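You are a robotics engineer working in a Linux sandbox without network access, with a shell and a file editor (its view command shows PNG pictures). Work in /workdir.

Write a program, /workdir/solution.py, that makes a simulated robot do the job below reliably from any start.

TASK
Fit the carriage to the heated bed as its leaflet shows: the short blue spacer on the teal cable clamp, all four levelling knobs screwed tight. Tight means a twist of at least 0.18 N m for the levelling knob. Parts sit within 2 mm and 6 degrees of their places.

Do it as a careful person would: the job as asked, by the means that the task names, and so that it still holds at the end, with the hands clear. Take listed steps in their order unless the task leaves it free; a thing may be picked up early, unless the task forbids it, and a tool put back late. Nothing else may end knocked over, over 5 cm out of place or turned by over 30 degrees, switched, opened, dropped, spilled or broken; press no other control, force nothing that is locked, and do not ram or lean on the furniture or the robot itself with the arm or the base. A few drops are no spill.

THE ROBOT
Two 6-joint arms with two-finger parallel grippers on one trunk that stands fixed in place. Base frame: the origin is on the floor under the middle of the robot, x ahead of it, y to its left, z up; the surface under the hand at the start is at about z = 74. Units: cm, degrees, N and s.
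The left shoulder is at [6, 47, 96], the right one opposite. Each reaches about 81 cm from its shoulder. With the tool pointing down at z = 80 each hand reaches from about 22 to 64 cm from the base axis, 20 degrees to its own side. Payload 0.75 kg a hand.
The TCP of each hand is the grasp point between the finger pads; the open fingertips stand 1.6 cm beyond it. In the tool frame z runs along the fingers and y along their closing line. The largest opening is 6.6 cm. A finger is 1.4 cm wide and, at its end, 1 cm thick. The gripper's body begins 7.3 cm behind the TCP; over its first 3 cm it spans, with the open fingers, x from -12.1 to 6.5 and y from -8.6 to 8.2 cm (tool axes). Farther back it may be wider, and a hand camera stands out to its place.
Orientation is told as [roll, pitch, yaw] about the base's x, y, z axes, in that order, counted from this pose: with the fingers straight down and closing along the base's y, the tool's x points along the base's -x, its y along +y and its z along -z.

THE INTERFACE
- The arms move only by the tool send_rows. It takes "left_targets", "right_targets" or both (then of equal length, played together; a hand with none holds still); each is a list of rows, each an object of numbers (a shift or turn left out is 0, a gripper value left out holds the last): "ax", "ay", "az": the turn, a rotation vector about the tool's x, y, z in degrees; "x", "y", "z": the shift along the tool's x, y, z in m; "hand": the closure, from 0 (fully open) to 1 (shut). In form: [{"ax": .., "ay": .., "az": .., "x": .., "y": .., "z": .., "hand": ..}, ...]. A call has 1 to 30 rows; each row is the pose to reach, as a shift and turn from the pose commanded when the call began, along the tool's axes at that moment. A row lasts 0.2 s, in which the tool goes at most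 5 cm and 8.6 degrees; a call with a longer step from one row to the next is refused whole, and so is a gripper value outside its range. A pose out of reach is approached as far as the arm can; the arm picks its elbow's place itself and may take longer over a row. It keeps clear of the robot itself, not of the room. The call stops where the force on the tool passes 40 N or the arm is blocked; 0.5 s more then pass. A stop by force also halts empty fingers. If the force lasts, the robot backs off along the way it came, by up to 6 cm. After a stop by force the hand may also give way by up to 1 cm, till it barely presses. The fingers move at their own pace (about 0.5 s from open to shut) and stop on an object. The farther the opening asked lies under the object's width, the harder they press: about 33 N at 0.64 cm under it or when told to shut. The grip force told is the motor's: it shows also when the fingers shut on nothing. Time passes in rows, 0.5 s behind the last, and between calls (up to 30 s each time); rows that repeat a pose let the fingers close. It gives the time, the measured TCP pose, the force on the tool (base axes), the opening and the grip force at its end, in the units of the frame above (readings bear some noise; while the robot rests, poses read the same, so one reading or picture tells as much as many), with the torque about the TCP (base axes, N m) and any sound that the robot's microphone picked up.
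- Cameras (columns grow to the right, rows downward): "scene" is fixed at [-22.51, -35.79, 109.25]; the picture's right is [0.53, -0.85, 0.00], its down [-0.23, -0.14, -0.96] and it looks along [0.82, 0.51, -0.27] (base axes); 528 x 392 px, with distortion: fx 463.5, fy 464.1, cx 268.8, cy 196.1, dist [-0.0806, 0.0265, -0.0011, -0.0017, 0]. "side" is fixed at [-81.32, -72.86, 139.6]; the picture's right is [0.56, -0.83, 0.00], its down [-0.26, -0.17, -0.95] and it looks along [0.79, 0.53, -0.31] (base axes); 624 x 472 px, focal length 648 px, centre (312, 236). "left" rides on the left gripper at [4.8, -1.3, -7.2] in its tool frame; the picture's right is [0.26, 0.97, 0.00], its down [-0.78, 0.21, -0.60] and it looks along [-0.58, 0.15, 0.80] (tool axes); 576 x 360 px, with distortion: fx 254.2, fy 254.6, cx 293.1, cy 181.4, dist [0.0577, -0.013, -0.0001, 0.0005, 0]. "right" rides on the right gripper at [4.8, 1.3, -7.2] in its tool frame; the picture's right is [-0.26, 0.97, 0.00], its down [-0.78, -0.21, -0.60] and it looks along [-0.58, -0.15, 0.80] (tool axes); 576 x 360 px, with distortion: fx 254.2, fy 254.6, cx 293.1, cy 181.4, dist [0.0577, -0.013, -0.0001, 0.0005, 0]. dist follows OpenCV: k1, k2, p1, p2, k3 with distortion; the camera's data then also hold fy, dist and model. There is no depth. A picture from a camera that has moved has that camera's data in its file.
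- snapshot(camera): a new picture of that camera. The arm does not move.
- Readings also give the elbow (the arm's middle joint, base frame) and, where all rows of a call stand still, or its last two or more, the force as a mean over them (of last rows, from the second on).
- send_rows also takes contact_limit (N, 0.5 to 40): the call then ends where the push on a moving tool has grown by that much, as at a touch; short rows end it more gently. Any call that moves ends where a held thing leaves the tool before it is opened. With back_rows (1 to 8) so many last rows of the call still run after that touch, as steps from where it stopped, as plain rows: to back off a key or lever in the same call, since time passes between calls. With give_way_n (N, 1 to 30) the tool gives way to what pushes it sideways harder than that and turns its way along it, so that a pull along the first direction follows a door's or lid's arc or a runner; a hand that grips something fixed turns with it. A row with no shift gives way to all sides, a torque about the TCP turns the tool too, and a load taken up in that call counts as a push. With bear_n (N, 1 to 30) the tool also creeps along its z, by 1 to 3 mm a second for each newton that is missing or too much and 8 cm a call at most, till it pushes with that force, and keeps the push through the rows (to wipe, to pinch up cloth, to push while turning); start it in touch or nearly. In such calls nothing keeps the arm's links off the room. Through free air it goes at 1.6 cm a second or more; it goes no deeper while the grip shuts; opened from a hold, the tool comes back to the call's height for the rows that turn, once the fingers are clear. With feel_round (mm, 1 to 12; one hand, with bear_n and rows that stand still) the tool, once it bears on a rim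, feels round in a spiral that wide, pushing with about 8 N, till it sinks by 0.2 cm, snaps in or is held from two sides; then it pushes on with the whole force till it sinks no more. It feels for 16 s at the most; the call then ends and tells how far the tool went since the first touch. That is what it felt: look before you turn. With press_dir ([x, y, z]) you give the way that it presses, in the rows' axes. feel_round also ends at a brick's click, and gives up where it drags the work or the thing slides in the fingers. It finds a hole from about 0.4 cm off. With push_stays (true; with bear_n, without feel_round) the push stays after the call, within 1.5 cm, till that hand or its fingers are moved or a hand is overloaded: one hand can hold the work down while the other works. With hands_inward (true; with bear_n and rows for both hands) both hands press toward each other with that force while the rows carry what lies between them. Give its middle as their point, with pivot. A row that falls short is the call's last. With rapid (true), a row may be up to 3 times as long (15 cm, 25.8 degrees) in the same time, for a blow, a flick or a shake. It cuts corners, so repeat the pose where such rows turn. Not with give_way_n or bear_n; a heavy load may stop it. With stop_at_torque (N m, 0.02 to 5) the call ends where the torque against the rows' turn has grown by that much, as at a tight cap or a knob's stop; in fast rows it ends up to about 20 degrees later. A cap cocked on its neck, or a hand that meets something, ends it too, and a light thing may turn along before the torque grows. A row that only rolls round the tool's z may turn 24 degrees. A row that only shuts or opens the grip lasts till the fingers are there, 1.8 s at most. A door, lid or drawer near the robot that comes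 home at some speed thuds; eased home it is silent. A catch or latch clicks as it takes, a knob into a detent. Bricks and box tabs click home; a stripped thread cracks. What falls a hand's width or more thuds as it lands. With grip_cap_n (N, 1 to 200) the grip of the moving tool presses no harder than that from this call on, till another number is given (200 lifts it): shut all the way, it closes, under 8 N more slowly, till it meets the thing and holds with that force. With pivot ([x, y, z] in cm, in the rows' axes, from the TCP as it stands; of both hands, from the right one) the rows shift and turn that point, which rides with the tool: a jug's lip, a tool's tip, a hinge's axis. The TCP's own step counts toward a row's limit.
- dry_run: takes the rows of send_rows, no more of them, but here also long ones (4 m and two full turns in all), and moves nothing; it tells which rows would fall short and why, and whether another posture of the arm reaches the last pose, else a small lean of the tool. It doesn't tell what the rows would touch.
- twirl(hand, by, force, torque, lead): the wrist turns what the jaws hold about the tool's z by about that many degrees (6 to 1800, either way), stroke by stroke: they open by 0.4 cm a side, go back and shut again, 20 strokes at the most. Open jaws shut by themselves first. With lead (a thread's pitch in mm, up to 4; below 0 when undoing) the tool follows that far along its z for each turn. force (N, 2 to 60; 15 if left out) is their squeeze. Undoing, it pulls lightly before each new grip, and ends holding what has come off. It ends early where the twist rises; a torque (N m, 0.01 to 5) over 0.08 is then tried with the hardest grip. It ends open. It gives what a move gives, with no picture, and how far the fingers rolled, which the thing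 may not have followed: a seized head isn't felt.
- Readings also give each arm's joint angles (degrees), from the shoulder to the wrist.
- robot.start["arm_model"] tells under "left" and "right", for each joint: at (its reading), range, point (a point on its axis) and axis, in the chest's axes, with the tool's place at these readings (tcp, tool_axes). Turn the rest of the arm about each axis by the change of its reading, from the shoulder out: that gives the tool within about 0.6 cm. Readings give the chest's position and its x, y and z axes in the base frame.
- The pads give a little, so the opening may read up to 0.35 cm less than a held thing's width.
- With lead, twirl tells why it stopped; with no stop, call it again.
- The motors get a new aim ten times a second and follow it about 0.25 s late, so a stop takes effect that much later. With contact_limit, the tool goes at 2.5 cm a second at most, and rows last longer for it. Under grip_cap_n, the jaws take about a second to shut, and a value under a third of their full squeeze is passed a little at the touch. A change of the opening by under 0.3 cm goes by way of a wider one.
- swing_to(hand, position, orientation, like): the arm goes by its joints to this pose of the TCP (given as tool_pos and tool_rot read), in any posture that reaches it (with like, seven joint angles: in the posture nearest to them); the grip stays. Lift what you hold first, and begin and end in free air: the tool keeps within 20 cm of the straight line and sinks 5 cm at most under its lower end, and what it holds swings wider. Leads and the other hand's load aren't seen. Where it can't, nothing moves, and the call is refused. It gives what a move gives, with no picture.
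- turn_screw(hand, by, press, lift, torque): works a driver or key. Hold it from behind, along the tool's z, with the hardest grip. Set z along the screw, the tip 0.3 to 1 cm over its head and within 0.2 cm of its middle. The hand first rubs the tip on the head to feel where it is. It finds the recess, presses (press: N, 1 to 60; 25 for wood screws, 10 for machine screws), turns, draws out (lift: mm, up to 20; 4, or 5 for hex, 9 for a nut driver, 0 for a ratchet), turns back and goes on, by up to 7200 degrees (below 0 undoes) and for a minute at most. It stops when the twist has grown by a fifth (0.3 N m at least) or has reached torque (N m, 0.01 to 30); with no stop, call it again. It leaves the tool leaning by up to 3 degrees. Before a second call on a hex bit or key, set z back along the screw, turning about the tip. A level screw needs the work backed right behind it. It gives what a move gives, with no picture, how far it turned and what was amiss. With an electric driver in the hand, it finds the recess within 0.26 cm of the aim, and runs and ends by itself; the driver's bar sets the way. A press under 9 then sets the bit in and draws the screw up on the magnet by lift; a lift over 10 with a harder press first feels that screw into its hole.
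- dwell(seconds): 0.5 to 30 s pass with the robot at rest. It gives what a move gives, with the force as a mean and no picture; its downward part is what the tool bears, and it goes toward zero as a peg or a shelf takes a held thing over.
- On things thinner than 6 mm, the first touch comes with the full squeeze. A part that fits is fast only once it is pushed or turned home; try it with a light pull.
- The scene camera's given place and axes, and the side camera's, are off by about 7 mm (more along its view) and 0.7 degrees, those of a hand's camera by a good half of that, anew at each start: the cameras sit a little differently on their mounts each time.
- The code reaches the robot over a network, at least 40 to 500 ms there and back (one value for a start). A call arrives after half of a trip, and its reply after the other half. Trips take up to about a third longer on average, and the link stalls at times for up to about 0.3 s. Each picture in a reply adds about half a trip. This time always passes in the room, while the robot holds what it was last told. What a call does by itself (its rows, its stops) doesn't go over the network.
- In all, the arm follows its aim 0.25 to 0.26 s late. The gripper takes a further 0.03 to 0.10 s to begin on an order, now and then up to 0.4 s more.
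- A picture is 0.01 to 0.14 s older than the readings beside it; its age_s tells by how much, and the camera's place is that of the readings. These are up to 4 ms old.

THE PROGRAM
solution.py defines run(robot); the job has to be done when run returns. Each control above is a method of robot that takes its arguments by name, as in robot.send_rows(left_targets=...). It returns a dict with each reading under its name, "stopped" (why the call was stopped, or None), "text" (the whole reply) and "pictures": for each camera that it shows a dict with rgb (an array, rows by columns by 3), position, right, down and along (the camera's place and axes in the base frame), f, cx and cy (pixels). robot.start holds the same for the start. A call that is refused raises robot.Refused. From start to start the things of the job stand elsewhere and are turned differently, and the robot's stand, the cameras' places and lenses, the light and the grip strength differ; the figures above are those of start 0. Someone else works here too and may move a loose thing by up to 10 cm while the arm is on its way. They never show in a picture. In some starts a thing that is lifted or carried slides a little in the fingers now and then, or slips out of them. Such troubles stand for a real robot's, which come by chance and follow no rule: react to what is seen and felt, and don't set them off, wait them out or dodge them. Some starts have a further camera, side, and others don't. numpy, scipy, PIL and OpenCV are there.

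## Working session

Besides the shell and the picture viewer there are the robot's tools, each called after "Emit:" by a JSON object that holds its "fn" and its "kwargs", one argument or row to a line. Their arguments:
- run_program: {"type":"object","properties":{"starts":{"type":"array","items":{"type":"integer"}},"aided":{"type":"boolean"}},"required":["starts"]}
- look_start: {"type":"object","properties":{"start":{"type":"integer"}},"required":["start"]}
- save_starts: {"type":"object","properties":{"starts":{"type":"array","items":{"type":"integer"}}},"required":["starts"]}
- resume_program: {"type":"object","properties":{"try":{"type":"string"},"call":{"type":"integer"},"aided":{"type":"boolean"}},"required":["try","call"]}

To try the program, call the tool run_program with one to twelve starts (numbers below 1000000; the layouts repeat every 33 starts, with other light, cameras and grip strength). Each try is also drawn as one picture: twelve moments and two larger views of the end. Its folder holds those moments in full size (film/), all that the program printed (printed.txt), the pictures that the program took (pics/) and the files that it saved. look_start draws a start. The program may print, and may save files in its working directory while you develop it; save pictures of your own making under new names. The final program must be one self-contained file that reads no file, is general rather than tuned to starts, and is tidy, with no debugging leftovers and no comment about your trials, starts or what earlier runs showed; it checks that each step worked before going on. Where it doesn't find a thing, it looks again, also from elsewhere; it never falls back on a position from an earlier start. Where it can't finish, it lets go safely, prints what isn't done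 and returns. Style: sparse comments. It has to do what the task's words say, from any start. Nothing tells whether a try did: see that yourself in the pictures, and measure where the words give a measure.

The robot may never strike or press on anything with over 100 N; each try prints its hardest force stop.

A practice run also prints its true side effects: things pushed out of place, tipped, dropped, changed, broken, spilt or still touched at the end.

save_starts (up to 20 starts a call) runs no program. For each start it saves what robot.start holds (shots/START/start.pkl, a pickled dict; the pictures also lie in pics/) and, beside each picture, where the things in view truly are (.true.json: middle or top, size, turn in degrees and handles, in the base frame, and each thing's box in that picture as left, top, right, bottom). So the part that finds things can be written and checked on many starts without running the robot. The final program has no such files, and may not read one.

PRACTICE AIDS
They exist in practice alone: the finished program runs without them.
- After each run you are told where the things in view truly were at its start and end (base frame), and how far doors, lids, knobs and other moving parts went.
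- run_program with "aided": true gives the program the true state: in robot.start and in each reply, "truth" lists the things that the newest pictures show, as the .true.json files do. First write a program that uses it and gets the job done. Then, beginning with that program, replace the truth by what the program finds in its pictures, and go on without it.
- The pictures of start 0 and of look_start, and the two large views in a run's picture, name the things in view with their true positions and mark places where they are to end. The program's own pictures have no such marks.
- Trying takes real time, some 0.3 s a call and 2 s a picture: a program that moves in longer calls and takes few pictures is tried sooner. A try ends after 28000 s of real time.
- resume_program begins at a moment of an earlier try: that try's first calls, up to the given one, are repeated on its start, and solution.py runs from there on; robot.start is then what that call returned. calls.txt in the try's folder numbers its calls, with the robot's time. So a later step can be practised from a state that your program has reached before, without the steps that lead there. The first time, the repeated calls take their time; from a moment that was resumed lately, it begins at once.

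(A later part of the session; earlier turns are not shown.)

```bash
cd /workdir && cat src/g_job.py
```

```text
# ---------------------------------------------------------------- looking

STAGE = np.array([-4.9, 0, 0])
HOVER = 0.45
TABLE_MIDDLE = np.array([44, 3, PLATE_HEIGHT])
OVERVIEWS = ((50, 10, 21), (0, 10, 20), (-50, 10, 21), (0, 18, 26), (-90, 12, 24), (90, 12, 24))
PICK_REACH, WORK_REACH = 59.6, 58.8
ON_SCREWS = pose((DECK + BLOCK[2]) * UP)
LOOKOUTS = [(-9, 27), (4, 30), (16, 26), (14, 6), (-11, 7), (-11, -7), (14, -8), (3, -26)]
MORE_LOOKOUTS = [(26, 26), (-4, 38), (12, 38), (-14, 20), (0, 15), (0, 0), (0, -15), (-8, -32), (14, -32)]


def of(kind, things):
    return [thing for thing in things if thing.kind is kind]


class Bench:
    """What is known of the things on the table, and the moves that keep clear of them."""

    def __init__(self, robot):
        self.rig = Rig(robot)
        self.home = None
        self.loose, self.fitted = [], []  # in the base frame; in the bed's frame
        self.mirages = []
        self.held = None  # in the working tool's frame
        self.origin = None  # the held thing as it lay, and the tool's pose on it
        self.pending = None  # a part that may have reached its seat
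        self.working = None

    def blocks(self, but=None):
        things = [(t.kind, t.pose) for t in self.loose if t is not but]
        things += [(t.kind, self.rig.bed @ t.pose) for t in self.fitted if t is not but]
        depth = carry(inverse(self.home), but.place)[0] if but in self.loose else 0
        return furniture(self.home, depth) + bed_blocks(self.rig.bed) + [b for kind, T in things for b in kind.blocks(T)]

    def park(self, arm):
        goal = upright((32, np.copysign(34, arm.chain.shoulder[1]), 99), 0)
        if self.home is None:
            arm.move(goal, step=4, rest=0)
        else:
            self.travel(arm, goal, rest=0)

    def use(self, arm):
        if self.working not in (None, arm):
            self.park(self.working)
        self.working = arm

    def travel(self, arm, goal, gap=None, rest=2):
        """Goes up, across and down, at the lowest height that is clear."""
        points = gripper_points(arm.gap if gap is None else max(gap, arm.gap))
        if self.held:
            points = np.concatenate([points] + [carry(self.held.pose, hull) for hull in self.held.kind.hulls])
        blocks, ways = self.blocks(), []
        for height in self.rig.bed[2, 3] + np.array([7.5, 10, 13, 17, 23]):
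            vias = [shifted(T, max(0, height - T[2, 3]) * UP) for T in (arm.tool, goal)]
            try:
                start = arm.route(vias[:1], 2)[-1]
                poses = np.array([arm.chain.forward(q) for q in arm.path(start, vias[1], 1.5)])
            except Trouble:
                continue
            ways.append((min(clearance(poses, points, blocks).min(), 2.5), -height, vias))
            if ways[-1][0] == 2.5:
                break
        if not ways:
            raise Trouble(f"the {arm.side} arm has no way there")
        room, _, vias = max(ways, key=lambda way: way[:2])
        if room < 2.5: note("travel room", float(room), vias[0][2, 3], vias[1][2, 3])  #D
        arm.move(*vias, goal, step=2.5 if self.held else 3.5, gap=gap, rest=rest)

    def snap(self, arm, search=False):
        """A picture, which also brings the held thing and the rig up to date."""
        view = arm.snap()
        if self.held:
            self.refit_held(view)
        self.rig.model = ASSEMBLED if of(CARRIAGE, self.fitted) else BARE
        clear = copy.copy(view)
        if self.held:
            clear.hide(arm.hand @ self.held.pose, self.held.kind.hulls)
        for thing in self.fitted:
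            if thing.kind is not CARRIAGE:
                clear.hide(inverse(view.camera) @ self.rig.bed @ thing.pose, thing.kind.hulls)
        view.on_bed = self.rig.refine(clear) or search and self.rig.locate(clear)
        view.camera = clear.camera
        return view

    def sight(self, arm):
        """Whether the bed is seen from here; tries again in case the arm was still settling."""
        if self.snap(arm).on_bed:
            return True
        note("sight first", self.rig.fit.hits, self.rig.fit.strays, self.rig.fit.count)  #D
        arm.rest()
        return self.snap(arm).on_bed

    def refit_held(self, view):
        kind, best = self.held.kind, None
        for x, z, lean in ((0, 0, 0), (0, 0.5, 0), (0.5, 0.3, 0), (-0.5, 0.3, 0), (0, 0.2, 20), (0, 0.2, -20)):
            guess = pose(self.held.place * (1, 0, 1) + (x, 0, z), turn((0, 1, 0), lean) @ self.held.pose[:3, :3])
            fit = kind.fit(view, view.arm.hand, guess, kind.PLAY)
            best = fit if best is None or fit.share > best.share else best
            if best.share > 0.78:
                break
        self.held.fit = best  #D
        if not view.arm.holds(kind) or best.share < 0.35:
            note("held lost", view.gap, best.hits, best.share)  #D
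            raise Trouble(f"the {kind.name} isn't in the hand")
        self.held.pose = kind.squared(best.pose)

    def look(self, arm, target, aside, back, height):
        self.use(arm)
        goal = arm.viewpoint(target, aside, back, height)
        while clearance(goal[None], gripper_points(FULL_GAP), self.blocks())[0] < 1.5 and height < 25:
            height += 1.5
            goal = arm.viewpoint(target, aside, back, height)
        self.travel(arm, goal, gap=FULL_GAP)
        view = self.snap(arm)
        self.notice(view)
        return view

    def nearer(self, point):
        return min(self.rig.arms, key=lambda arm: norm(point - arm.chain.shoulder))

    def find_bed(self, arm):
        self.use(arm)
        for aside, back, height in ((0, 9, 14),) + OVERVIEWS:
            self.travel(arm, arm.viewpoint(self.rig.bed[:3, 3], aside, back, height))
            if self.snap(arm, search=True).on_bed:
                return
        raise Trouble("the heated bed was lost from sight")

    def first_views(self, arm):
        """Pictures from high over the table, till they show the fingers and the bed."""
        views, adjusted = [], False
        for aside, back, height in OVERVIEWS:
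            arm.move(arm.viewpoint(TABLE_MIDDLE, aside, back, height), gap=FULL_GAP)
            views.append(arm.snap())
            adjusted = adjusted or len(views) > 2 and self.rig.adjust_camera(arm, views)
            if adjusted and any(self.rig.locate(view) for view in views):
                return views
        raise Trouble("the heated bed wasn't found")

    def calibrate(self):
        views, rig = [], self.rig
        for arm in rig.arms:
            arm.reset()
        self.working = rig.right
        for arm in rig.arms:
            self.use(arm)
            views += self.first_views(arm)
            self.home = rig.bed
            for aside, back, height in ((-60, 9, 12), (0, 8, 10), (60, 9, 12)):
                views.append(self.look(arm, rig.bed[:3, 3], aside, back, height))
                note("cal", arm.side, views[-1].on_bed, rig.fit.hits, rig.fit.share)  #D
        if rig.relearn(views) < 7:
            raise Trouble("the bed wasn't seen well enough to work from")
        self.home, self.loose = rig.bed, []
        for view in views:
            view.camera = view.arm.camera(view.q)
            self.notice(view)
        note("calibrated", rig.bed, rig.left.errors, rig.right.errors, truth("heated bed", rig.bed[:3, 3]))  #D

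    def plausible(self, kind, point):
        x, y, _ = carry(inverse(self.home), point)
        on_bed = carry(inverse(self.rig.bed), point)
        taken = [t.place for t in of(kind, self.fitted)] + [np.zeros(3)] * (kind is TALL)
        return (-18 < x < (33 if y > 19 else 22.5) and abs(y) < 46
                and all(norm((on_bed - place)[:2]) > 1.2 + 2 * kind.radius * any(place) for place in taken)
                and all(norm(point - place) > 1.5 for place in self.mirages))

    def resting(self, view, uv):
        """Where parts seen at these pixels would lie: on the fitted carriage, or else on the board."""
        low, high = (view.on_level(uv, self.rig.bed[2, 3] + z) for z in (0.2, DECK + KNOB.height / 2))
        on_deck = carriage_cover(1.0)(carry(inverse(self.rig.bed), high)[:, :2]) & bool(of(CARRIAGE, self.fitted))
        return np.where(on_deck[:, None], high, low)

    def notice(self, view):
        """Brings the list of loose round parts into line with a picture."""
        eye = view.camera[:3, 3]

        def agree(spot, thing):
            ray = unit(spot - eye)
            level_miss = (spot + ray * (thing.place[2] - spot[2]) / ray[2] - thing.place)[:2]
            return norm(level_miss) < 1.2 + 0.4 * thing.kind.radius + 0.02 * norm(spot - eye)

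        for kind in (k for k in (TALL, SHORT, KNOB) if len(of(k, self.fitted)) < COUNTS[k]):
            spots = [p for p in kind.spots(view, lambda uv: self.resting(view, uv)) if norm(p - eye) < 48]
            for thing in of(kind, self.loose):
                in_view = view.sees(view.pixels(carry(thing.pose, kind.hulls[0] * 1.5))).all()
                if in_view and norm(thing.place - eye) < thing.range + 6 and not any(agree(p, thing) for p in spots):
                    self.loose.remove(thing)
            for spot in spots:
                near = [t for t in of(kind, self.loose) if agree(spot, t)]
                whole = view.sees(view.pixels(spot + kind.hulls[0])).all()
                if not near and self.plausible(kind, spot):
                    near = [Thing(kind, pose(spot))]
                    self.loose += near
                for thing in near[:1]:
                    if norm(spot - eye) + 15 * (not whole) < thing.range:
                        thing.pose, thing.range = pose(spot), norm(spot - eye) + 15 * (not whole)

    def notice_carriage(self, view):
        around = view.on_level([view.centre * (1, 0.7)], self.home[2, 3] + 1.2)[0]
        fits = [CARRIAGE.fit(view, inverse(view.camera), shifted(guess, BLOCK[2] * UP), spread([1, 1, 0.6], 5))
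                for guess in CARRIAGE.guesses(view, around)]
        fit = max(fits, key=lambda f: f.hits * f.share)
        note("carriage?", fit.pose, fit.hits, fit.share, truth("carriage", fit.pose[:3, 3]))  #D
        if fit.hits > 50 and fit.share > 0.55:
            self.loose = [t for t in self.loose if t.kind is not CARRIAGE] + [Thing(CARRIAGE, fit.pose)]

    def missing(self, kind):
        return COUNTS[kind] - len(of(kind, self.loose + self.fitted))

    def survey(self, lookouts, wanted=None):
        """Looks over the table; with `wanted`, only till such a part is found."""
        targets = carry(self.home, [(x, y, 0) for x, y in lookouts])
        for target in sorted(targets, key=lambda p: self.nearer(p) is not self.working):
            view = self.look(self.nearer(target), target, 0, 10, 17)
            if self.missing(CARRIAGE) > 0 and (wanted is CARRIAGE or target[1] < self.home[1, 3] - 20):
                self.notice_carriage(view)
            if of(wanted, self.loose):
                break
        for t in self.loose: note("  loose", t.kind.name, t.place - self.home[:3, 3], t.range)  #D

    def inspect(self, arm, thing):
        """Finds out from two close pictures how a thing lies."""
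        kind = thing.kind
        back, height = (7, 11) if kind is CARRIAGE else (5.5, 6.5)
        views = [self.look(arm, thing.place, aside, back, height) for aside in (45, -45)]
        if thing not in self.loose:
            raise Trouble(f"the {kind.name} is no longer there")
        if kind is CARRIAGE:
            guesses = [thing.pose]
        else:
            guesses = [pose(sighted(kind, views, thing.place), R) for R in kind.postures()]
        results = []
        for guess in guesses:
            first = kind.fit(views[0], inverse(views[0].camera), guess, spread(0.3, [10, 10, 3]))
            second = kind.fit(views[1], inverse(views[1].camera), first.pose, first.doubt + spread(0.15, 2))
            results.append(((first.share + second.share) / 2, second))
        share, fit = max(results, key=lambda result: result[0])
        note("inspect", kind.name, fit.pose, np.array([r[0] for r in results]), truth(kind.name, thing.place))  #D
        if share < 0.5:
            self.loose.remove(thing)
            self.mirages.append(thing.place)
            raise Trouble(f"what looked like a {kind.name} isn't one")
        thing.pose, thing.range = kind.settled(fit.pose), 0


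def sighted(kind, views, place):
    """Where the lines of sight to a part's patches meet."""
    weight, pull = 0.02 * np.eye(3), 0.02 * place
    for view in views:
        for spot in sorted(kind.spots(view, lambda uv: view.on_level(uv, place[2])), key=lambda p: norm(p - place))[:1]:
            if norm(spot - place) < 2.5:
                ray = unit(spot - view.camera[:3, 3])
                across = np.eye(3) - np.outer(ray, ray)
                weight, pull = weight + across, pull + across @ spot
    return np.linalg.solve(weight, pull)
```

```bash
cd /workdir && cat src/d_arm.py src/e_rig.py
```

```text
# ---------------------------------------------------------------- the arms

FULL_GAP = 6.6
JOINTS = [0, 1, 3, 4, 5, 6]
APPROACH_WAY = np.array([1, 1, 1, 1, -1, 1])
JOINT_TOLERANCE = np.array([0.025, 0.03, 0.04, 0.05, 0.05, 0.15])


class Trouble(Exception):
    """A step did not go as intended."""


class Chain:
    """Kinematics of one arm; joint angles are in degrees, counted as on the left arm."""

    def __init__(self, start, side):
        model = start["arm_model"][side]
        chest = np.array(start["chest position"])
        self.signs = np.ones(6) if side == "left" else np.array([-1, 1, 1, -1, 1, -1])
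        self.home = np.array(model["at"])[JOINTS] * self.signs
        self.low, self.high = np.sort(np.array(model["range"])[JOINTS].T * self.signs, 0)
        self.points = np.array(model["point"])[JOINTS] + chest
        self.axes = unit(np.array(model["axis"])[JOINTS]) * self.signs[:, None]
        self.skews = [np.cross(np.eye(3), a) for a in self.axes]
        self.tool = pose(model["tcp"] + chest, np.transpose(model["tool_axes"]))
        self.shoulder = self.points[1]

    def links(self, q):
        frames = [np.eye(4)]
        for K, point, angle in zip(self.skews, self.points, (q - self.home) * DEG):
            step = np.eye(4)
            step[:3, :3] += np.sin(angle) * K + (1 - np.cos(angle)) * K @ K
            step[:3, 3] = point - step[:3, :3] @ point
            frames.append(frames[-1] @ step)
        return frames[1:]

    def forward(self, q):
        return self.links(q)[-1] @ self.tool

    def jacobian(self, q):
        frames = self.links(q)
        tcp = (frames[-1] @ self.tool)[:3, 3]
        axes = np.array([F[:3, :3] @ a for F, a in zip(frames, self.axes)])
        points = np.array([carry(F, p) for F, p in zip(frames, self.points)])
        return np.r_[np.cross(axes, tcp - points).T, axes.T] * DEG

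    def solve(self, T, q):
        """Joint angles for a pose, starting from q; None where there are none."""
        q = np.array(q, float)
        for _ in range(40):
            error = difference(T, self.forward(q))
            if np.abs(error).max() < 1e-5:
                q[5] = wrap(q[5])
                return q
            step = np.linalg.lstsq(self.jacobian(q), error, rcond=None)[0]
            q += step * min(1, 30 / np.abs(step[:5]).max())
            q[2] = np.clip(q[2], 3, 175)
        return None

    def posture(self, T):
        """Joint angles for a pose, with elbow and wrist well bent; None where it is out of reach."""
        bearing = heading(T[:3, 3] - 20 * T[:3, 2] - self.shoulder)
        q = self.solve(T, [-bearing, 25, 70, 0, 80, 0])
        if q is None or q[2] < 20 or q[4] < 18 or (q < self.low + 4).any() or (q > self.high - 4).any():
            return None
        return q

    def stretch(self, poses):
        return norm(poses[..., :3, 3] - 20 * poses[..., :3, 2] - self.shoulder)


class Slack:
    """How far each joint's command has to lead it: a sag, plus friction either way."""

    SCATTER = np.array([0.06, 0.13, 0.2, 0.13, 0.22, 0.18])

    def __init__(self):
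        self.terms = np.array([[0, 0.12], [-0.65, 1.1], [0.05, 0.4], [0, 0.08], [-0.1, 0.3], [0, 0.15]])
        self.doubt = np.array([np.diag([s, 0.6 * s]) ** 2 for s in (0.15, 0.5, 0.3, 0.2, 0.25, 0.2)])

    def lead(self, way):
        return self.terms[:, 0] + way * self.terms[:, 1]

    def drift(self, amount):
        self.doubt += np.diag([1, 0.1]) * np.square(amount * self.SCATTER)[:, None, None]

    def learn(self, way, lead, moved):
        error = lead - self.lead(way)
        for j in np.flatnonzero(way * moved > 0.25):
            h = np.array([1, way[j]])
            gain = self.doubt[j] @ h / (h @ self.doubt[j] @ h + self.SCATTER[j] ** 2)
            self.terms[j] += gain * np.clip(error[j], -1, 1)
            self.doubt[j] -= np.outer(gain, h @ self.doubt[j])
        self.terms[:, 1] = np.clip(self.terms[:, 1], 0.03, 2.0)


def told_pose(reply, side):
    spin = Rotation.from_euler("xyz", reply[side + "_tool_rot"], degrees=True).as_matrix()
    return pose(reply[side + "_tool_pos"], spin @ TOOL_DOWN)


def row(twist, gap):
    values = dict(zip(("x", "y", "z", "ax", "ay", "az"), map(float, twist * np.repeat([0.01, 1 / DEG], 3))))
    return values if gap is None else dict(values, hand=float(np.clip(1 - gap / FULL_GAP, 0, 1)))


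class Arm:
    """One arm. Goals are true poses: joint errors and slack are made up for here."""

    def __init__(self, robot, side):
        self.robot, self.side = robot, side
        self.chain = Chain(robot.start, side)
        self.slack = Slack()
        self.errors = np.zeros(6)
        self.hand = inverse(nominal_mount(1 if side == "left" else -1))  # the tool, seen from its camera
        self.gains = np.ones(3)
        self.q = self.last_seen = self.chain.home
        self.read(robot.start)
        self.aim, self.aimed = told_pose(robot.start, side), self.q
        self.unsure = True  # the commanded pose is known only roughly

    def read(self, reply):
        self.reply = reply
        self.gap = reply[self.side + "_finger_gap"]
        self.twist = reply[self.side + "_wrist_torque"][2]
        angles = np.array(reply[self.side + "_joint angles"])[JOINTS] * self.chain.signs
        self.q = self.joints(told_pose(reply, self.side), angles)

    def joints(self, told, near):
        q = self.chain.solve(told, near)
        return near if q is None else q

    @property
    def tool(self):
        return self.chain.forward(self.q + self.errors)

    def camera(self, q):
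        return self.chain.forward(q + self.errors) @ inverse(self.hand)

    def snap(self):
        view = View(self.robot.snapshot(camera=self.side)["pictures"][self.side], self.gains)
        view.arm, view.gap, view.q, view.camera = self, self.gap, self.q, self.camera(self.q)
        view.hide(self.hand, finger_hulls(self.gap))
        return view

    def bearing(self, point):
        return heading(point[:3] - self.chain.shoulder)

    def viewpoint(self, target, aside, back, height):
        """An upright tool pose within reach from which the camera faces the target."""
        place = target - back * level(self.bearing(target) + aside) + height * UP
        for _ in range(40):
            T = upright(place, heading(target - place))
            if self.chain.posture(T) is not None and self.chain.posture(T)[2] > 30:
                return T
            place = place - level(self.bearing(place))
        raise Trouble(f"the {self.side} arm can't look there")

    def path(self, start, goal, step):
        """Joint angles along a straight line; the wrist rolls evenly."""
        end = self.chain.posture(goal)
        if end is None:
            raise Trouble(f"a pose is out of the {self.side} arm's reach")
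        first = self.chain.forward(start)
        lean = between(first[:3, 2], goal[:3, 2])
        count = max(norm(goal[:3, 3] - first[:3, 3]), norm(difference(goal, first)[3:]) * 20,
                    abs(end[5] - start[5]) * 0.35, lean * 0.5) / step
        points, q = [], start
        for share in np.linspace(0, 1, int(count) + 2)[1:-1]:
            axis = first[:3, 2] + share * (goal[:3, 2] - first[:3, 2])
            now = self.chain.forward(q)[:3, :3]
            place = first[:3, 3] + share * (goal[:3, 3] - first[:3, 3])
            q = self.joints(pose(place, swing(now[:, 2], axis) @ now), q).copy()
            q[5] = start[5] + share * (end[5] - start[5])
            points.append(q)
        return points + [end]

    def route(self, goals, step):
        points = [self.q + self.errors]
        for goal in goals:
            points += self.path(points[-1], goal, step)
        return np.array(points[1:])

    def move(self, *goals, step=3.0, gap=None, rest=2):
        """Passes through the goals along straight lines."""
        before, held, way, aims = self.q, self.q, np.zeros(6), []
        for q in self.route(goals, step) - self.errors:
            moving = np.abs(q - held) > JOINT_TOLERANCE
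            way, held = np.where(moving, np.sign(q - held), way), np.where(moving, q, held)
            aims.append(held + self.slack.lead(way))
        self.send(aims + aims[-1:] * rest, gap)
        self.slack.drift(min(0.03 * np.abs(self.q - before)[1:3].sum(), 1.0))

    def lift(self, height):
        self.move(shifted(self.tool, height * UP), step=1.2)
        if self.unsure:
            self.reset()

    def approach(self, goal, drop=1.0, free=True, gap=None):
        """Comes down on a pose with every joint's slack taken up the same way."""
        end, above = (self.chain.posture(shifted(goal, h * UP)) for h in (0, drop))
        if end is None or above is None:
            raise Trouble(f"a pose is out of the {self.side} arm's reach")
        way = APPROACH_WAY
        above[[0, 3, 5]] = end[[0, 3, 5]]
        above[2] = min(above[2], end[2])
        back = above - way * [0.7, 0.8, 1.0, 1.3, 1.0, 1.3]
        first = back + self.slack.lead(-way)
        line = np.r_[np.linspace(back, above, 5), np.linspace(above, end, int(drop / 0.3) + 2)[1:], [end]]
        aims = np.r_[[first, first], line + self.slack.lead(way)] - self.errors
        self.send([(self.aimed + aims[0]) / 2, *aims], gap)
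        if free:
            self.slack.drift(0.3)
            self.slack.learn(way, self.aimed - self.q, way)
        return difference(self.tool, goal)

    def sink(self, depth):
        """Goes on straight down after an approach."""
        q = self.q + self.errors
        change = self.joints(shifted(self.tool, -depth * UP), q) - q
        steps = np.r_[np.linspace(0, 1, int(depth / 0.2) + 2)[1:], np.ones(4)]
        self.send(self.aimed + np.outer(steps, change))

    def seek(self):
        """Bears down and feels round till the held thing drops in."""
        down = [float(x) for x in self.aim[:3, :3].T @ -UP]
        if self.play([row(np.zeros(6), None)] * 3, self.aimed, self.aim, bear_n=4, feel_round=3, press_dir=down):
            self.reset()

    def reset(self):
        """Makes the measured pose the commanded one."""
        self.aimed, self.aim, self.unsure = self.q, told_pose(self.reply, self.side), False
        self.read(self.robot.swing_to(hand=self.side, position=self.reply[self.side + "_tool_pos"],
                                      orientation=self.reply[self.side + "_tool_rot"],
                                      like=self.reply[self.side + "_joint angles"]))
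        note("reset", self.aimed - self.q, felt(self))  #D

    def ease(self, place=None):
        """Stops pushing: stays where it is, or settles upright on a point."""
        q = self.q
        if place is not None:
            q = self.joints(upright(place, heading(-self.tool[:, 0])), q + self.errors) - self.errors
        self.send([q + self.slack.lead(0)] * 2)

    def send(self, aims, gap=None):
        """Commands a run of joint angles as rows."""
        poses, q, T = [], self.aimed, self.aim
        for aim in aims:
            error = difference(self.chain.forward(aim), T)
            count = int(max(norm(error[:3]) / 4.6, norm(error[3:]) / DEG / 8)) + 1
            poses += [(p, self.chain.forward(p)) for p in np.linspace(q, aim, count + 1)[1:]]
            q, T = poses[-1]
        while poses:
            batch, poses = poses[:20], poses[20:]
            if not self.play([row(to_twist(inverse(self.aim) @ T), gap) for _, T in batch], *batch[-1]):
                raise Trouble(f"the {self.side} arm was stopped: {self.reply['stopped']}")
            if np.abs(self.aimed - self.q)[:5].max() > 9:
                self.reset()
                raise Trouble(f"the {self.side} arm didn't follow")

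    def play(self, rows, aimed, aim, **options):
        self.read(self.robot.send_rows(**{self.side + "_targets": rows}, **options))
        if self.reply["stopped"]:
            note("STOPPED", felt(self))  #D
            aimed, aim, self.unsure = self.q, told_pose(self.reply, self.side), True
            self.slack.drift(1)
        self.aimed, self.aim = aimed, aim
        return not self.reply["stopped"]

    def roll(self, degrees, pace=23.5, press=0.0, gap=None, **options):
        """Turns the wrist, after a push of `press` cm; with `gap`, lets go meanwhile."""
        rolls = np.linspace(0, degrees, int(abs(degrees) / pace) + 2)
        rows = [row((0, 0, press, 0, 0, a * DEG), gap) for a in rolls]
        if gap is not None:
            rows = [row(np.zeros(6), gap)] + rows + [rows[-1], dict(rows[-1], hand=1.0)]
        aim = self.aim @ pose(press * UP, turn(UP, degrees))
        return self.play(rows, self.joints(aim, self.aimed - (0, 0, 0, 0, 0, degrees)), aim, **options)

    def rest(self):
        self.read(self.robot.dwell(seconds=0.5))

    def fingers(self, gap):
        self.send([self.aimed] * 2, gap)

    def holds(self, kind):
        return abs(self.gap - kind.width + 0.15) < 0.45


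# ---------------------------------------------------------------- calibration

BOARD_COLOUR = np.array([160, 145, 118])
PLATE_HEIGHT = 75.3


def fit_fingers(views, hand):
    """Where the tool is for its camera, from the fingers' outline against several backgrounds."""
    view = copy.copy(views[0])
    view.rgb = (np.mean([v.rgb for v in views], 0) + np.max([v.rgb for v in views], 0)) / 2
    view.uncover()
    edges = finger_edges(view.gap)
    grey = view.smooth.mean(2)
    normal = edges.drawn(view, hand)[1]
    shifts = grid(*[np.arange(-1.3, 1.31, 0.1)] * 3)
    uv = view.project(carry(hand, edges.points + shifts[:, None]))
    score = np.clip(sample(grey, uv + 2.5 * normal) - sample(grey, uv - 2.5 * normal), -10, 30).mean(1)
    guess = hand @ pose(shifts[score.argmax()])
    return Fit(view, np.eye(4), lambda eye, reach: [edges], guess, spread(0.5, 0.4), (5, 3, 2, 2))


def colour_gains(views, points):
    """Gains that give the board, seen at most of these points, its usual colour."""
    pixels = [view.pixels(points) for view in views]
    colours = np.concatenate([sample(view.rgb, uv[view.sees(uv)]) for view, uv in zip(views, pixels)])
    if len(colours) < 30:
        return np.ones(3)
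    red, _, blue = shares(colours)
    warm = colours[(red - blue > np.percentile(red - blue, 50)) & (red - blue < 0.25)]
    return BOARD_COLOUR / np.median(warm, axis=0)


def fit_bed(view, model, guess, doubt):
    """The best of a few fits: the heater's tracks look alike a pitch apart."""
    blur = np.sqrt(doubt[0, 0] + doubt[1, 1] + 100 * doubt[5, 5]) * view.focal[0] / norm(guess[:3, 3])
    reaches = [r for r in (18, 12, 8, 5) if r < 3 * blur] + [4, 3, 2, 2]
    fits = []
    for shift in sorted(grid((0, -0.6, 0.6), (0, -TRACE_PITCH, TRACE_PITCH), [0]), key=norm):
        if shift @ np.linalg.solve(doubt[:3, :3], shift) < 9:
            fits.append(Fit(view, np.eye(4), model, guess, doubt, reaches, shift))
            if fits[-1].share > 0.8 or fits[0].count < 30:
                break
    return max(fits, key=lambda fit: fit.merit)


class Rig:
    """A Kalman filter over each arm's joint errors and camera mount, and the bed's pose."""

    def __init__(self, robot):
        self.left, self.right = self.arms = [Arm(robot, side) for side in ("left", "right")]
        self.bed = None
        self.model = BARE
        self.prior = np.zeros((30, 30))
        for first in (0, 12):
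            self.prior[first:first + 6, first:first + 6] = np.diag([1.0, 1.0, 1.0, 3.0, 3.0, 3.0]) ** 2
        self.prior[24:, 24:] = spread([0, 0, 0.3], [0.1, 0.1, 0])
        self.doubt = self.prior.copy()

    def first(self, arm):
        return 12 * self.arms.index(arm)

    def adjust_camera(self, arm, views):
        """Sets the arm's colour gains and camera mount from pictures of the board."""
        fit = fit_fingers(views, arm.hand)
        note("fingers", arm.side, fit.hits, fit.share)  #D
        if fit.share < 0.85:
            return False
        arm.hand, i = fit.pose, self.first(arm) + 6
        self.prior[i:i + 6, i:i + 6] = self.doubt[i:i + 6, i:i + 6] = fit.doubt + spread(0.02, 0.05)
        for view in views:
            view.uncover()
            view.hide(arm.hand, finger_hulls(view.gap))
            view.camera = arm.camera(view.q)
        arm.gains = colour_gains(views, grid(np.arange(36, 57), np.arange(-26, 38), [PLATE_HEIGHT]))
        for view in views:
            view.rgb *= np.float32(arm.gains)
        return True

    def loosen(self, shift, degrees):
        """The bed may have slid."""
        self.doubt[24:, 24:] += spread([shift, shift, 0], [0, 0, degrees])

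    def _expect(self, view):
        arm = view.arm

        def seen(x):
            tool = arm.chain.forward(view.q + arm.errors + x[:6])
            return arm.hand @ from_twist(x[6:12]) @ inverse(tool) @ self.bed @ from_twist(x[12:])

        now = seen(np.zeros(18))
        slope = np.zeros((6, 30))
        columns = np.r_[self.first(arm) + np.arange(12), 24:30]
        slope[:, columns] = np.transpose([to_twist(inverse(now) @ seen(d)) for d in 1e-4 * np.eye(18)]) / 1e-4
        return now, slope

    def refine(self, view, hits=28):
        """Learns from the bed in a picture; False where it is not seen as expected."""
        arm, i = view.arm, self.first(view.arm)
        wander = 0.015 + 0.003 * min(norm((view.q - arm.last_seen)[:3]), 30)
        self.doubt[i:i + 6, i:i + 6] += np.eye(6) * wander ** 2
        arm.last_seen = view.q
        now, slope = self._expect(view)
        doubt, jolted = self.doubt, self.doubt.copy()
        jolted[i:i + 6, i:i + 6] += np.eye(6) * 0.15 ** 2
        jolted[24:, 24:] += spread([0.7, 0.7, 0], [0, 0, 3])
        expected, wider = (slope @ d @ slope.T + spread(0.025, 0.1) for d in (doubt, jolted))
        fit = fit_bed(view, self.model, now, expected)
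        if fit.count > 50 and (fit.share < 0.55 or fit.strays > 0.1 * fit.hits):
            other = fit_bed(view, self.model, now, wider)
            note("   wider", fit.hits, fit.strays, fit.count, "->", other.hits, other.strays, other.count, other.twist * np.repeat([1, 1 / DEG], 3))  #D
            if other.merit > max(35, 1.15 * fit.merit):
                fit, doubt, expected = other, jolted, wider
        self.fit = fit  #D
        if fit.hits < max(hits, 2.7 * fit.strays) or fit.share < 0.55:
            return False
        gain = doubt @ slope.T @ np.linalg.inv(expected)
        change = gain @ fit.twist
        self.doubt = doubt + np.diag(0.08 * change) ** 2 - gain @ (expected - fit.doubt) @ gain.T
        for each in self.arms:
            own = change[self.first(each):][:12]
            each.errors, each.hand = each.errors + own[:6], each.hand @ from_twist(own[6:])
        self.bed = self.bed @ from_twist(change[24:])
        view.camera = arm.camera(view.q)
        return True

    def relearn(self, views):
        """Goes over the first pictures again, now that the errors are roughly known."""
        self.doubt = self.prior.copy()
        self.loosen(1, 2)
        return sum(self.refine(view) for view in views)

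    def locate(self, view):
        """Searches a picture for the bed."""
        known, doubt = self.bed, self.doubt.copy()
        around = view.on_level([view.centre * (1, 0.6)], PLATE_HEIGHT if known is None else known[2, 3])[0]
        guesses = bed_guesses(view, around)
        if self.model is ASSEMBLED:
            guesses += [shifted(T, -DECK * UP) @ pose(rotation=turn(UP, 180 * (T[0, 0] < 0)))
                        for T in CARRIAGE.guesses(view, around + DECK * UP)]
        for guess in guesses:
            self.bed = guess
            self.loosen(3, 10)
            if self.refine(view, hits=100):
                return True
            self.bed, self.doubt = known, doubt.copy()
        return False
```

```bash
cd /workdir && cat src/c_parts.py src/f_room.py
```

```text
# ---------------------------------------------------------------- the parts

def block(T, x, y, top, rounding=0.0):
    """An obstacle: all that lies under a rounded rectangle in frame T."""
    return inverse(T @ pose((np.mean(x), np.mean(y), top))), np.array([np.ptp(x), np.ptp(y)]) / 2, rounding


def leaned(lean):
    """The tool's axes on an upright part; a positive lean lowers the camera's side."""
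    return TOOL_DOWN @ turn((0, 1, 0), -lean)


def lean_of(held):
    return np.arctan2(-held[0, 2], -held[2, 2]) / DEG


class Spacer:
    """A round part. Its frame sits at its middle, with z along its bore."""

    PLAY = spread([0.25, 0.04, 0.25], [1, 5, 1])  # between the pads
    SPINS = range(0, 360, 15)
    LEANS = (0, 10, -10, 18, -18, 26, -26, 32, -32, 38, -40, 44, 50, -50, 58, -58, 66, 122, -122, 130, -130)

    def __init__(self, name, radius, height, seat, hue, hue_width):
        self.name, self.radius, self.height, self.seat = name, radius, height, seat
        self.hue, self.hue_width = hue, hue_width
        self.width, self.opening = 2 * radius, 2 * radius + 1.6
        self.hulls = [np.concatenate([circle(s * height / 2 * UP, radius, None, 12).points for s in (-1, 1)])]

    def rise(self, axis):
        """Height of the middle above the lowest point."""
        return self.height / 2 * abs(axis[2]) + self.radius * norm(axis[:2])

    def blocks(self, T):
        radius = self.radius + 0.3 * norm(T[:2, 2])
        return [block(pose(T[:3, 3]), (0, 0), (0, 0), self.rise(T[:3, 2]), radius)]

    def grip(self, lean, slant):
        """Where the part's middle is to lie in the tool's frame."""
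        depth = (self.height / 2 - 0.27 - 0.65 * np.sin(slant * DEG)) / np.cos(slant * DEG)
        return np.array([TIP_X, 0, TIP - min(depth, 0.6)])

    def settled(self, T):
        """The pose as it must be at rest, with a level y axis."""
        axis = T[:3, 2] * np.sign(T[2, 2])
        slope = 0 if axis[2] > 0.85 else 90 if axis[2] < 0.3 else between(axis, UP)
        return pose(T[:3, 3], turn(UP, heading(axis) * (slope > 0)) @ turn((0, 1, 0), slope))

    def squared(self, held):
        """The pose in the tool's frame as the pads square it."""
        return pose(held[:3, 3], leaned(wrap(lean_of(held), 180)).T)

    def postures(self):
        return [np.eye(3)] + [turn(UP, a) @ turn((0, 1, 0), 90) for a in range(0, 180, 30)]

    def tint(self, rgb):
        hsv = cv2.cvtColor(np.float32(rgb).reshape(-1, 1, 3), cv2.COLOR_RGB2HSV) if rgb.size else rgb
        hue, saturation, value = np.moveaxis(hsv.reshape(rgb.shape), -1, 0)
        near = ramp(np.abs(wrap(hue - self.hue)), self.hue_width + 3, self.hue_width)
        return near * ramp(saturation, 0.42, 0.52) * ramp(value, 25, 45)

    def spots(self, view, locate):
        """Places of the patches with this part's colour and about its size; `locate` maps pixels to places."""
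        mask = np.uint8(self.tint(view.smooth) * view.free > 0.5)
        _, _, stats, centres = cv2.connectedComponentsWithStats(mask)
        if len(centres) < 2:
            return []
        points = locate(centres[1:])
        depth = carry(inverse(view.camera), points)[:, 2]
        size = stats[1:, 4] * (depth / view.focal[0]) ** 2 / (self.radius * (2 * self.radius + self.height))
        return list(points[(size > 0.4) & (size < 2.4) & (stats[1:, 4] > 12)])

    def outer_test(self, inside, outside):
        return self.tint(inside) * (1 - self.tint(outside))

    def face_test(self, inside, outside):
        return self.tint(inside) * np.maximum(1 - self.tint(outside), darker(outside, inside))

    def bore_test(self, inside, outside):
        return self.tint(inside) * darker(outside, inside)

    def model(self, eye, reach):
        top = np.copysign(self.height / 2, eye[2])
        rim, foot = (circle(z * UP, self.radius, self.outer_test, 36) for z in (top, -top))
        edges = [rim.only(facing(rim, eye) != (abs(eye[2]) > abs(top))), foot.only(facing(foot, eye))]
        if abs(eye[2]) > 0.5 * norm(eye) and reach < 5:
            edges.append(circle(top * UP, 0.26, self.bore_test, 16, inward=True))
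        aside = np.arccos(min(1, self.radius / max(norm(eye[:2]), 1e-6))) / DEG
        outs = [level(heading(eye) + s * aside) for s in (-1, 1) if aside > 65]
        return edges + [segment(self.radius * o + top * UP, self.radius * o - top * UP, o, self.outer_test, 0.2)
                        for o in outs]

    def fit(self, view, frame, guess, doubt):
        return Fit(view, frame, self.model, guess, doubt, (12, 8, 5, 3, 2, 2))


class Knob(Spacer):
    TEETH = 14

    def grip(self, lean, slant):
        return super().grip(lean, slant) * (lean != 0, 1, 1) + (0, 0, 0.1)

    def settled(self, T):
        slope = between(T[:3, 2], UP)
        slope *= slope > 6
        return pose(T[:3, 3], turn(UP, heading(T[:3, 2]) * (slope > 0)) @ turn((0, 1, 0), slope))

    def postures(self):
        return [np.eye(3)] + [turn(level(a), 28) for a in range(0, 360, 90)]

    def teeth(self, radius, phase):
        angles = (np.arange(self.TEETH)[:, None] + phase + (-0.09, 0.09)).ravel() * 360 / self.TEETH
        out = np.array([level(a) for a in angles])
        return Edges(radius * out + self.height / 2 * UP, np.cross(UP, out), out, self.face_test)

    def flanks(self):
        sides = np.tile([-1, 1], self.TEETH)
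        out = np.array([level(a) for a in (np.arange(2 * self.TEETH) // 2 + 0.25 * sides) * 360 / self.TEETH])
        ahead = np.cross(UP, out) * sides[:, None]
        return Edges(1.9 * out + self.height / 2 * UP, out - 0.7 * ahead, ahead + 0.7 * out, self.face_test)

    def model(self, eye, reach):
        top = self.height / 2
        ring = circle(top * UP, 0.41, self.outer_test, 20, inward=True)
        if reach > 3:
            rim, foot = (circle(z * UP, r, self.outer_test, 42) for z, r in ((top, 1.9), (top - 1.1, 1.95)))
            return [rim.only(~facing(rim, eye)), foot.only(facing(foot, eye)), ring]
        return [self.teeth(2.0, 0), self.teeth(1.8, 0.5), self.flanks(), ring]

    def fit(self, view, frame, guess, doubt):
        rough = Fit(view, frame, self.model, guess, doubt, (18, 12, 8, 5, 4))
        doubt = 4 * rough.doubt * np.outer(*[np.arange(6) < 5] * 2) + spread(0.1, [2, 2, 5])
        spins = [pose(rotation=turn(UP, k * 120 / self.TEETH)) for k in range(3)]
        return max((Fit(view, frame, self.model, rough.pose @ spin, doubt, (3, 2, 2)) for spin in spins),
                   key=lambda fit: fit.share)


ARM_HALF, SPINE_HALF = 1.1, 2.5
BLOCK = np.array([2.15, 1.38, 0.9])


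def metal_test(inside, outside):
    (ri, _, bi), (ro, _, bo) = shares(inside), shares(outside)
    plain = ramp(np.abs(ri - bi), 0.075, 0.05) * ramp(inside.sum(-1), 150, 220)
    return plain * np.maximum(ramp((ro - bo) - (ri - bi), 0.015, 0.04), darker(outside, inside))


def side_test(inside, outside):
    return ramp(inside.sum(-1), 100, 160)


def block_test(inside, outside):
    return darker(inside, outside) * ramp(inside.sum(-1), 380, 300)


def carriage_cover(margin):
    def covered(p):
        x, y = np.abs(p.T)
        arm = np.hypot(x - 6, np.maximum(y - 7.2, 0)) < ARM_HALF + margin
        return arm | ((x < 6) & (y < SPINE_HALF + margin))
    return covered


def block_covers(middle):
    return [(middle + z * BLOCK[2], box_cover(-2.45, 2.45, -1.65, 1.65)) for z in (-0.4, 0.2, 1)]


def carriage_model(middle, drop=0.0):
    """The carriage's edges, with the middle of its belt block at the given height.

    A side that shows has two edges; wide searches expect the one `drop` below the top.
    """
    lines, deck = [], (middle - BLOCK[2]) * UP
    for screw in SCREWS:
        flip = np.sign(screw)
        lines += [segment(flip * a + deck, flip * b + deck, flip * out, metal_test, 0.35) for a, b, out in (
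            ((6 + ARM_HALF, 0, 0), (6 + ARM_HALF, 7.2, 0), (1, 0, 0)),
            ((6 - ARM_HALF, SPINE_HALF + 0.5, 0), (6 - ARM_HALF, 7.2, 0), (-1, 0, 0)),
            ((0, SPINE_HALF, 0), (5.5 - ARM_HALF, SPINE_HALF, 0), (0, 1, 0)))]
        end = circle(screw + deck, ARM_HALF, metal_test, 20)
        lines.append(end.only(end.out[:, 1] * flip[1] > 0))
    plate = joined(lines)
    top = rectangle(-BLOCK[0], BLOCK[0], -BLOCK[1], BLOCK[1], middle + BLOCK[2], block_test, 0.3)

    def model(eye, reach):
        edges = [outline(plate, eye, drop)]
        if reach <= 3:
            near = plate.only(facing(plate, eye))
            edges = [outline(plate, eye, DECK - SPACER_TOP), Edges(near.points, near.along, near.out, side_test)]
        return [unhidden(e, eye, block_covers(middle)) for e in edges] + [top.only(~facing(top, eye))]

    return model


def assembled_model():
    deck = [(z, carriage_cover(0.25)) for z in (SPACER_TOP, DECK)]
    bed, carriage = bed_model(deck + block_covers(DECK + BLOCK[2])), carriage_model(DECK + BLOCK[2])
    return lambda eye, reach: bed(eye, reach) + carriage(eye, reach)


class Carriage:
    """Held by its belt block, where its frame sits; x runs along the spine."""

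    PLAY = spread([0.06, 0.25, 0.25], [4, 1, 1])
    SPINS, LEANS = (90, 270), (-34, -28, -20, -10, 0, 10, 20, 28, 35)
    SLABS = [((-7.1, -4.9), (-8.3, 8.3)), ((4.9, 7.1), (-8.3, 8.3)), ((-5.5, 5.5), (-SPINE_HALF, SPINE_HALF))]
    name, width, opening, height = "carriage", 2 * BLOCK[0], 6.2, 2 * BLOCK[2]
    grip = Spacer.grip

    def __init__(self):
        self.models = [carriage_model(0, drop) for drop in (0, DECK - SPACER_TOP)]
        self.hulls = [grid(x, y, (SPACER_TOP - DECK - BLOCK[2], -BLOCK[2])) for x, y in self.SLABS]
        self.hulls.append(grid(*np.outer(BLOCK, (-1, 1))))

    def blocks(self, T):
        slabs = [block(T, x, y, -BLOCK[2]) for x, y in self.SLABS]
        return slabs + [block(T, *np.outer(BLOCK[:2], (-1, 1)), BLOCK[2])]

    def settled(self, T):
        return T

    squared = settled

    def fit(self, view, frame, guess, doubt):
        fits = [Fit(view, frame, model, guess, doubt, (18, 12, 8, 5, 3, 2, 2)) for model in self.models]
        return max(fits, key=lambda fit: fit.hits)

    def guesses(self, view, around):
        """Likely poses: a bright H with a dark block in its middle."""
        red, _, blue = shares(view.smooth)
        light = np.log(view.smooth.mean(2) + 20)
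        layers = np.dstack([ramp(red - blue, 0.075, 0.045), light - np.median(light[view.free > 0])])
        x, y = np.abs(PATTERN_CELLS[:, :2].T)
        metal, halo = carriage_cover(0)(PATTERN_CELLS[:, :2]), carriage_cover(1.5)(PATTERN_CELLS[:, :2])
        dark = (x < BLOCK[0]) & (y < BLOCK[1])
        shape = metal / metal.sum() - (halo & ~metal) / (halo & ~metal).sum()
        bright = shape + (metal & ~dark) / (metal & ~dark).sum() * 0.5 - dark / dark.sum() * 0.5
        return matches(view, layers, (shape, bright), around, range(0, 180, 6))


TALL = Spacer("tall spacer", 0.775, 1.8, 0, 20.5, 5.5)
SHORT = Spacer("short spacer", 0.775, 1.2, CLAMP_TOP, 210, 15)
KNOB = Knob("levelling knob", 2.0, 1.5, DECK, 2, 10)
CARRIAGE = Carriage()
BARE, ASSEMBLED = bed_model(), assembled_model()
COUNTS = {TALL: 3, SHORT: 1, CARRIAGE: 1, KNOB: 4}


class Thing:
    def __init__(self, kind, T):
        self.kind, self.pose = kind, T
        self.range = 99  # how far off the picture was that gave the pose
        self.tight = kind is not KNOB

    @property
    def place(self):
        return self.pose[:3, 3]


# ---------------------------------------------------------------- room to move

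def gripper_points(gap):
    """Points on the fingers, the rail, the camera and the bracket opposite it."""
    points = []
    for z in (TIP, 0.7, -0.4, -2.0, -3.9):
        up = (TIP - z) / 5.5
        xs, ys = np.linspace(-0.31 - 1.4 * up, 1.09 + 0.9 * up, 3), gap / 2 + np.linspace(0, 1 + 1.5 * up, 3)
        points.append(grid(xs, np.r_[ys, -ys], [z]))
    return np.concatenate(points + [grid((-2.8, 0, 2.8), np.linspace(-8.8, 8.8, 11), [-7.0]),
                                    grid((4.5, 6.7), np.linspace(-2.8, 2.8, 5), [-6.8]),
                                    grid((-12.4, -10.5), (-2.6, -0.9, 0.9, 2.6), (-9.0, -13.0))])


def clearance(poses, points, blocks):
    """The least distance of the points from the blocks, at each pose; height counts threefold."""
    world = np.float32(points @ poses[:, :3, :3].transpose(0, 2, 1) + poses[:, None, :3, 3])
    least = np.full(len(poses), 9.0)
    for frame, half, rounding in blocks:
        x, y, z = np.moveaxis(world @ np.float32(frame[:3, :3].T) + np.float32(frame[:3, 3]), -1, 0)
        x, y = np.abs(x) - half[0], np.abs(y) - half[1]
        aside = np.where((x > 0) & (y > 0), np.hypot(x, y), np.maximum(x, y)) - rounding
        least = np.minimum(least, np.maximum(aside, 3 * z).min(1))
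    return least


def furniture(home, depth):
    """The robot's stand, and what surrounds the bed's first place; the leaflet stands behind `depth`."""
    leaflet = home @ pose((max(21.5, depth + 3.5), 0, -1.3), turn((0, 1, 0), -60))
    return [block(home, (-17, 60), (-80, 80), -1.3), block(home, (-13.5, 18.5), (-35, 35), -0.5),
            block(home, (-4, 9), (-24.7, -20.5), 0.5), block(leaflet, (0, 31), (-22, 22), 0),
            block(np.eye(4), (-20, 19), (-70, 70), 87.5)]


def bed_blocks(bed):
    return [block(bed, (-9, 9), (-9, 9), 0), block(bed, (4.8, 9.8), (6, 8.4), CLAMP_TOP),
            block(bed, (8.2, 9.8), (6.3, 8.1), 1.45)] + [
                block(bed @ pose(screw), (0, 0), (0, 0), SCREW_TOP, 0.6) for screw in SCREWS]


def slant(poses):
    return np.arccos(np.clip(-poses[..., 2, 2], -1, 1)) / DEG


def wrist_roll(arm, poses):
    outward = poses[:, :3, 3] - 20 * poses[:, :3, 2] - arm.chain.shoulder
    return wrap(heading(poses[:, :3, 1].T) - 90 - heading(outward.T))


def strain(arm, poses, reach):
    """What speaks against each pose: a stretched arm, a slanted tool, a wrist near its stop."""
    stretch, roll = arm.chain.stretch(poses), np.abs(wrist_roll(arm, poses))
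    cost = 6 * ramp(stretch, reach - 4, reach) ** 2 + (slant(poses) / 20) ** 2 + 3 * ramp(roll, 130, 165)
    return np.where((stretch > reach) | (roll > 165), np.inf, cost)


def squeeze(room):
    return np.where(room < 0.1, np.inf, 12 * ramp(room, 0.75, 0.1) ** 2)


def cheapest(arm, poses, costs):
    """Index of the cheapest pose that the arm can come down on, or None."""
    for k in np.argsort(costs)[:np.isfinite(costs).sum()]:
        if all(arm.chain.posture(shifted(poses[k], h * UP)) is not None for h in (0, 6)):
            return k
    return None


def grasps(thing):
    """Tool poses on a thing, and the lean that each has to it."""
    poses, leans = [], []
    for lean in thing.kind.LEANS:
        for spin in thing.kind.SPINS:
            R = thing.pose[:3, :3] @ turn(UP, spin) @ leaned(lean)
            if slant(R) < 46:
                grip = thing.kind.grip(lean, slant(R))
                poses += [pose(thing.place - R @ (grip + shallow * UP), R) for shallow in (0, 0.25)]
                leans += [lean, lean]
    return np.array(poses), np.array(leans)


def stances(kind, held, foot):
    """Poses that stand a held round part on a point, as upright as the hand can lean."""
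    lean = lean_of(held)
    tilt = turn((0, 1, 0), lean - np.clip(lean, -32, 42))
    return np.array([pose(foot + kind.rise(tilt[:, 2]) * UP, turn(UP, yaw) @ tilt) for yaw in range(0, 360, 10)])
```

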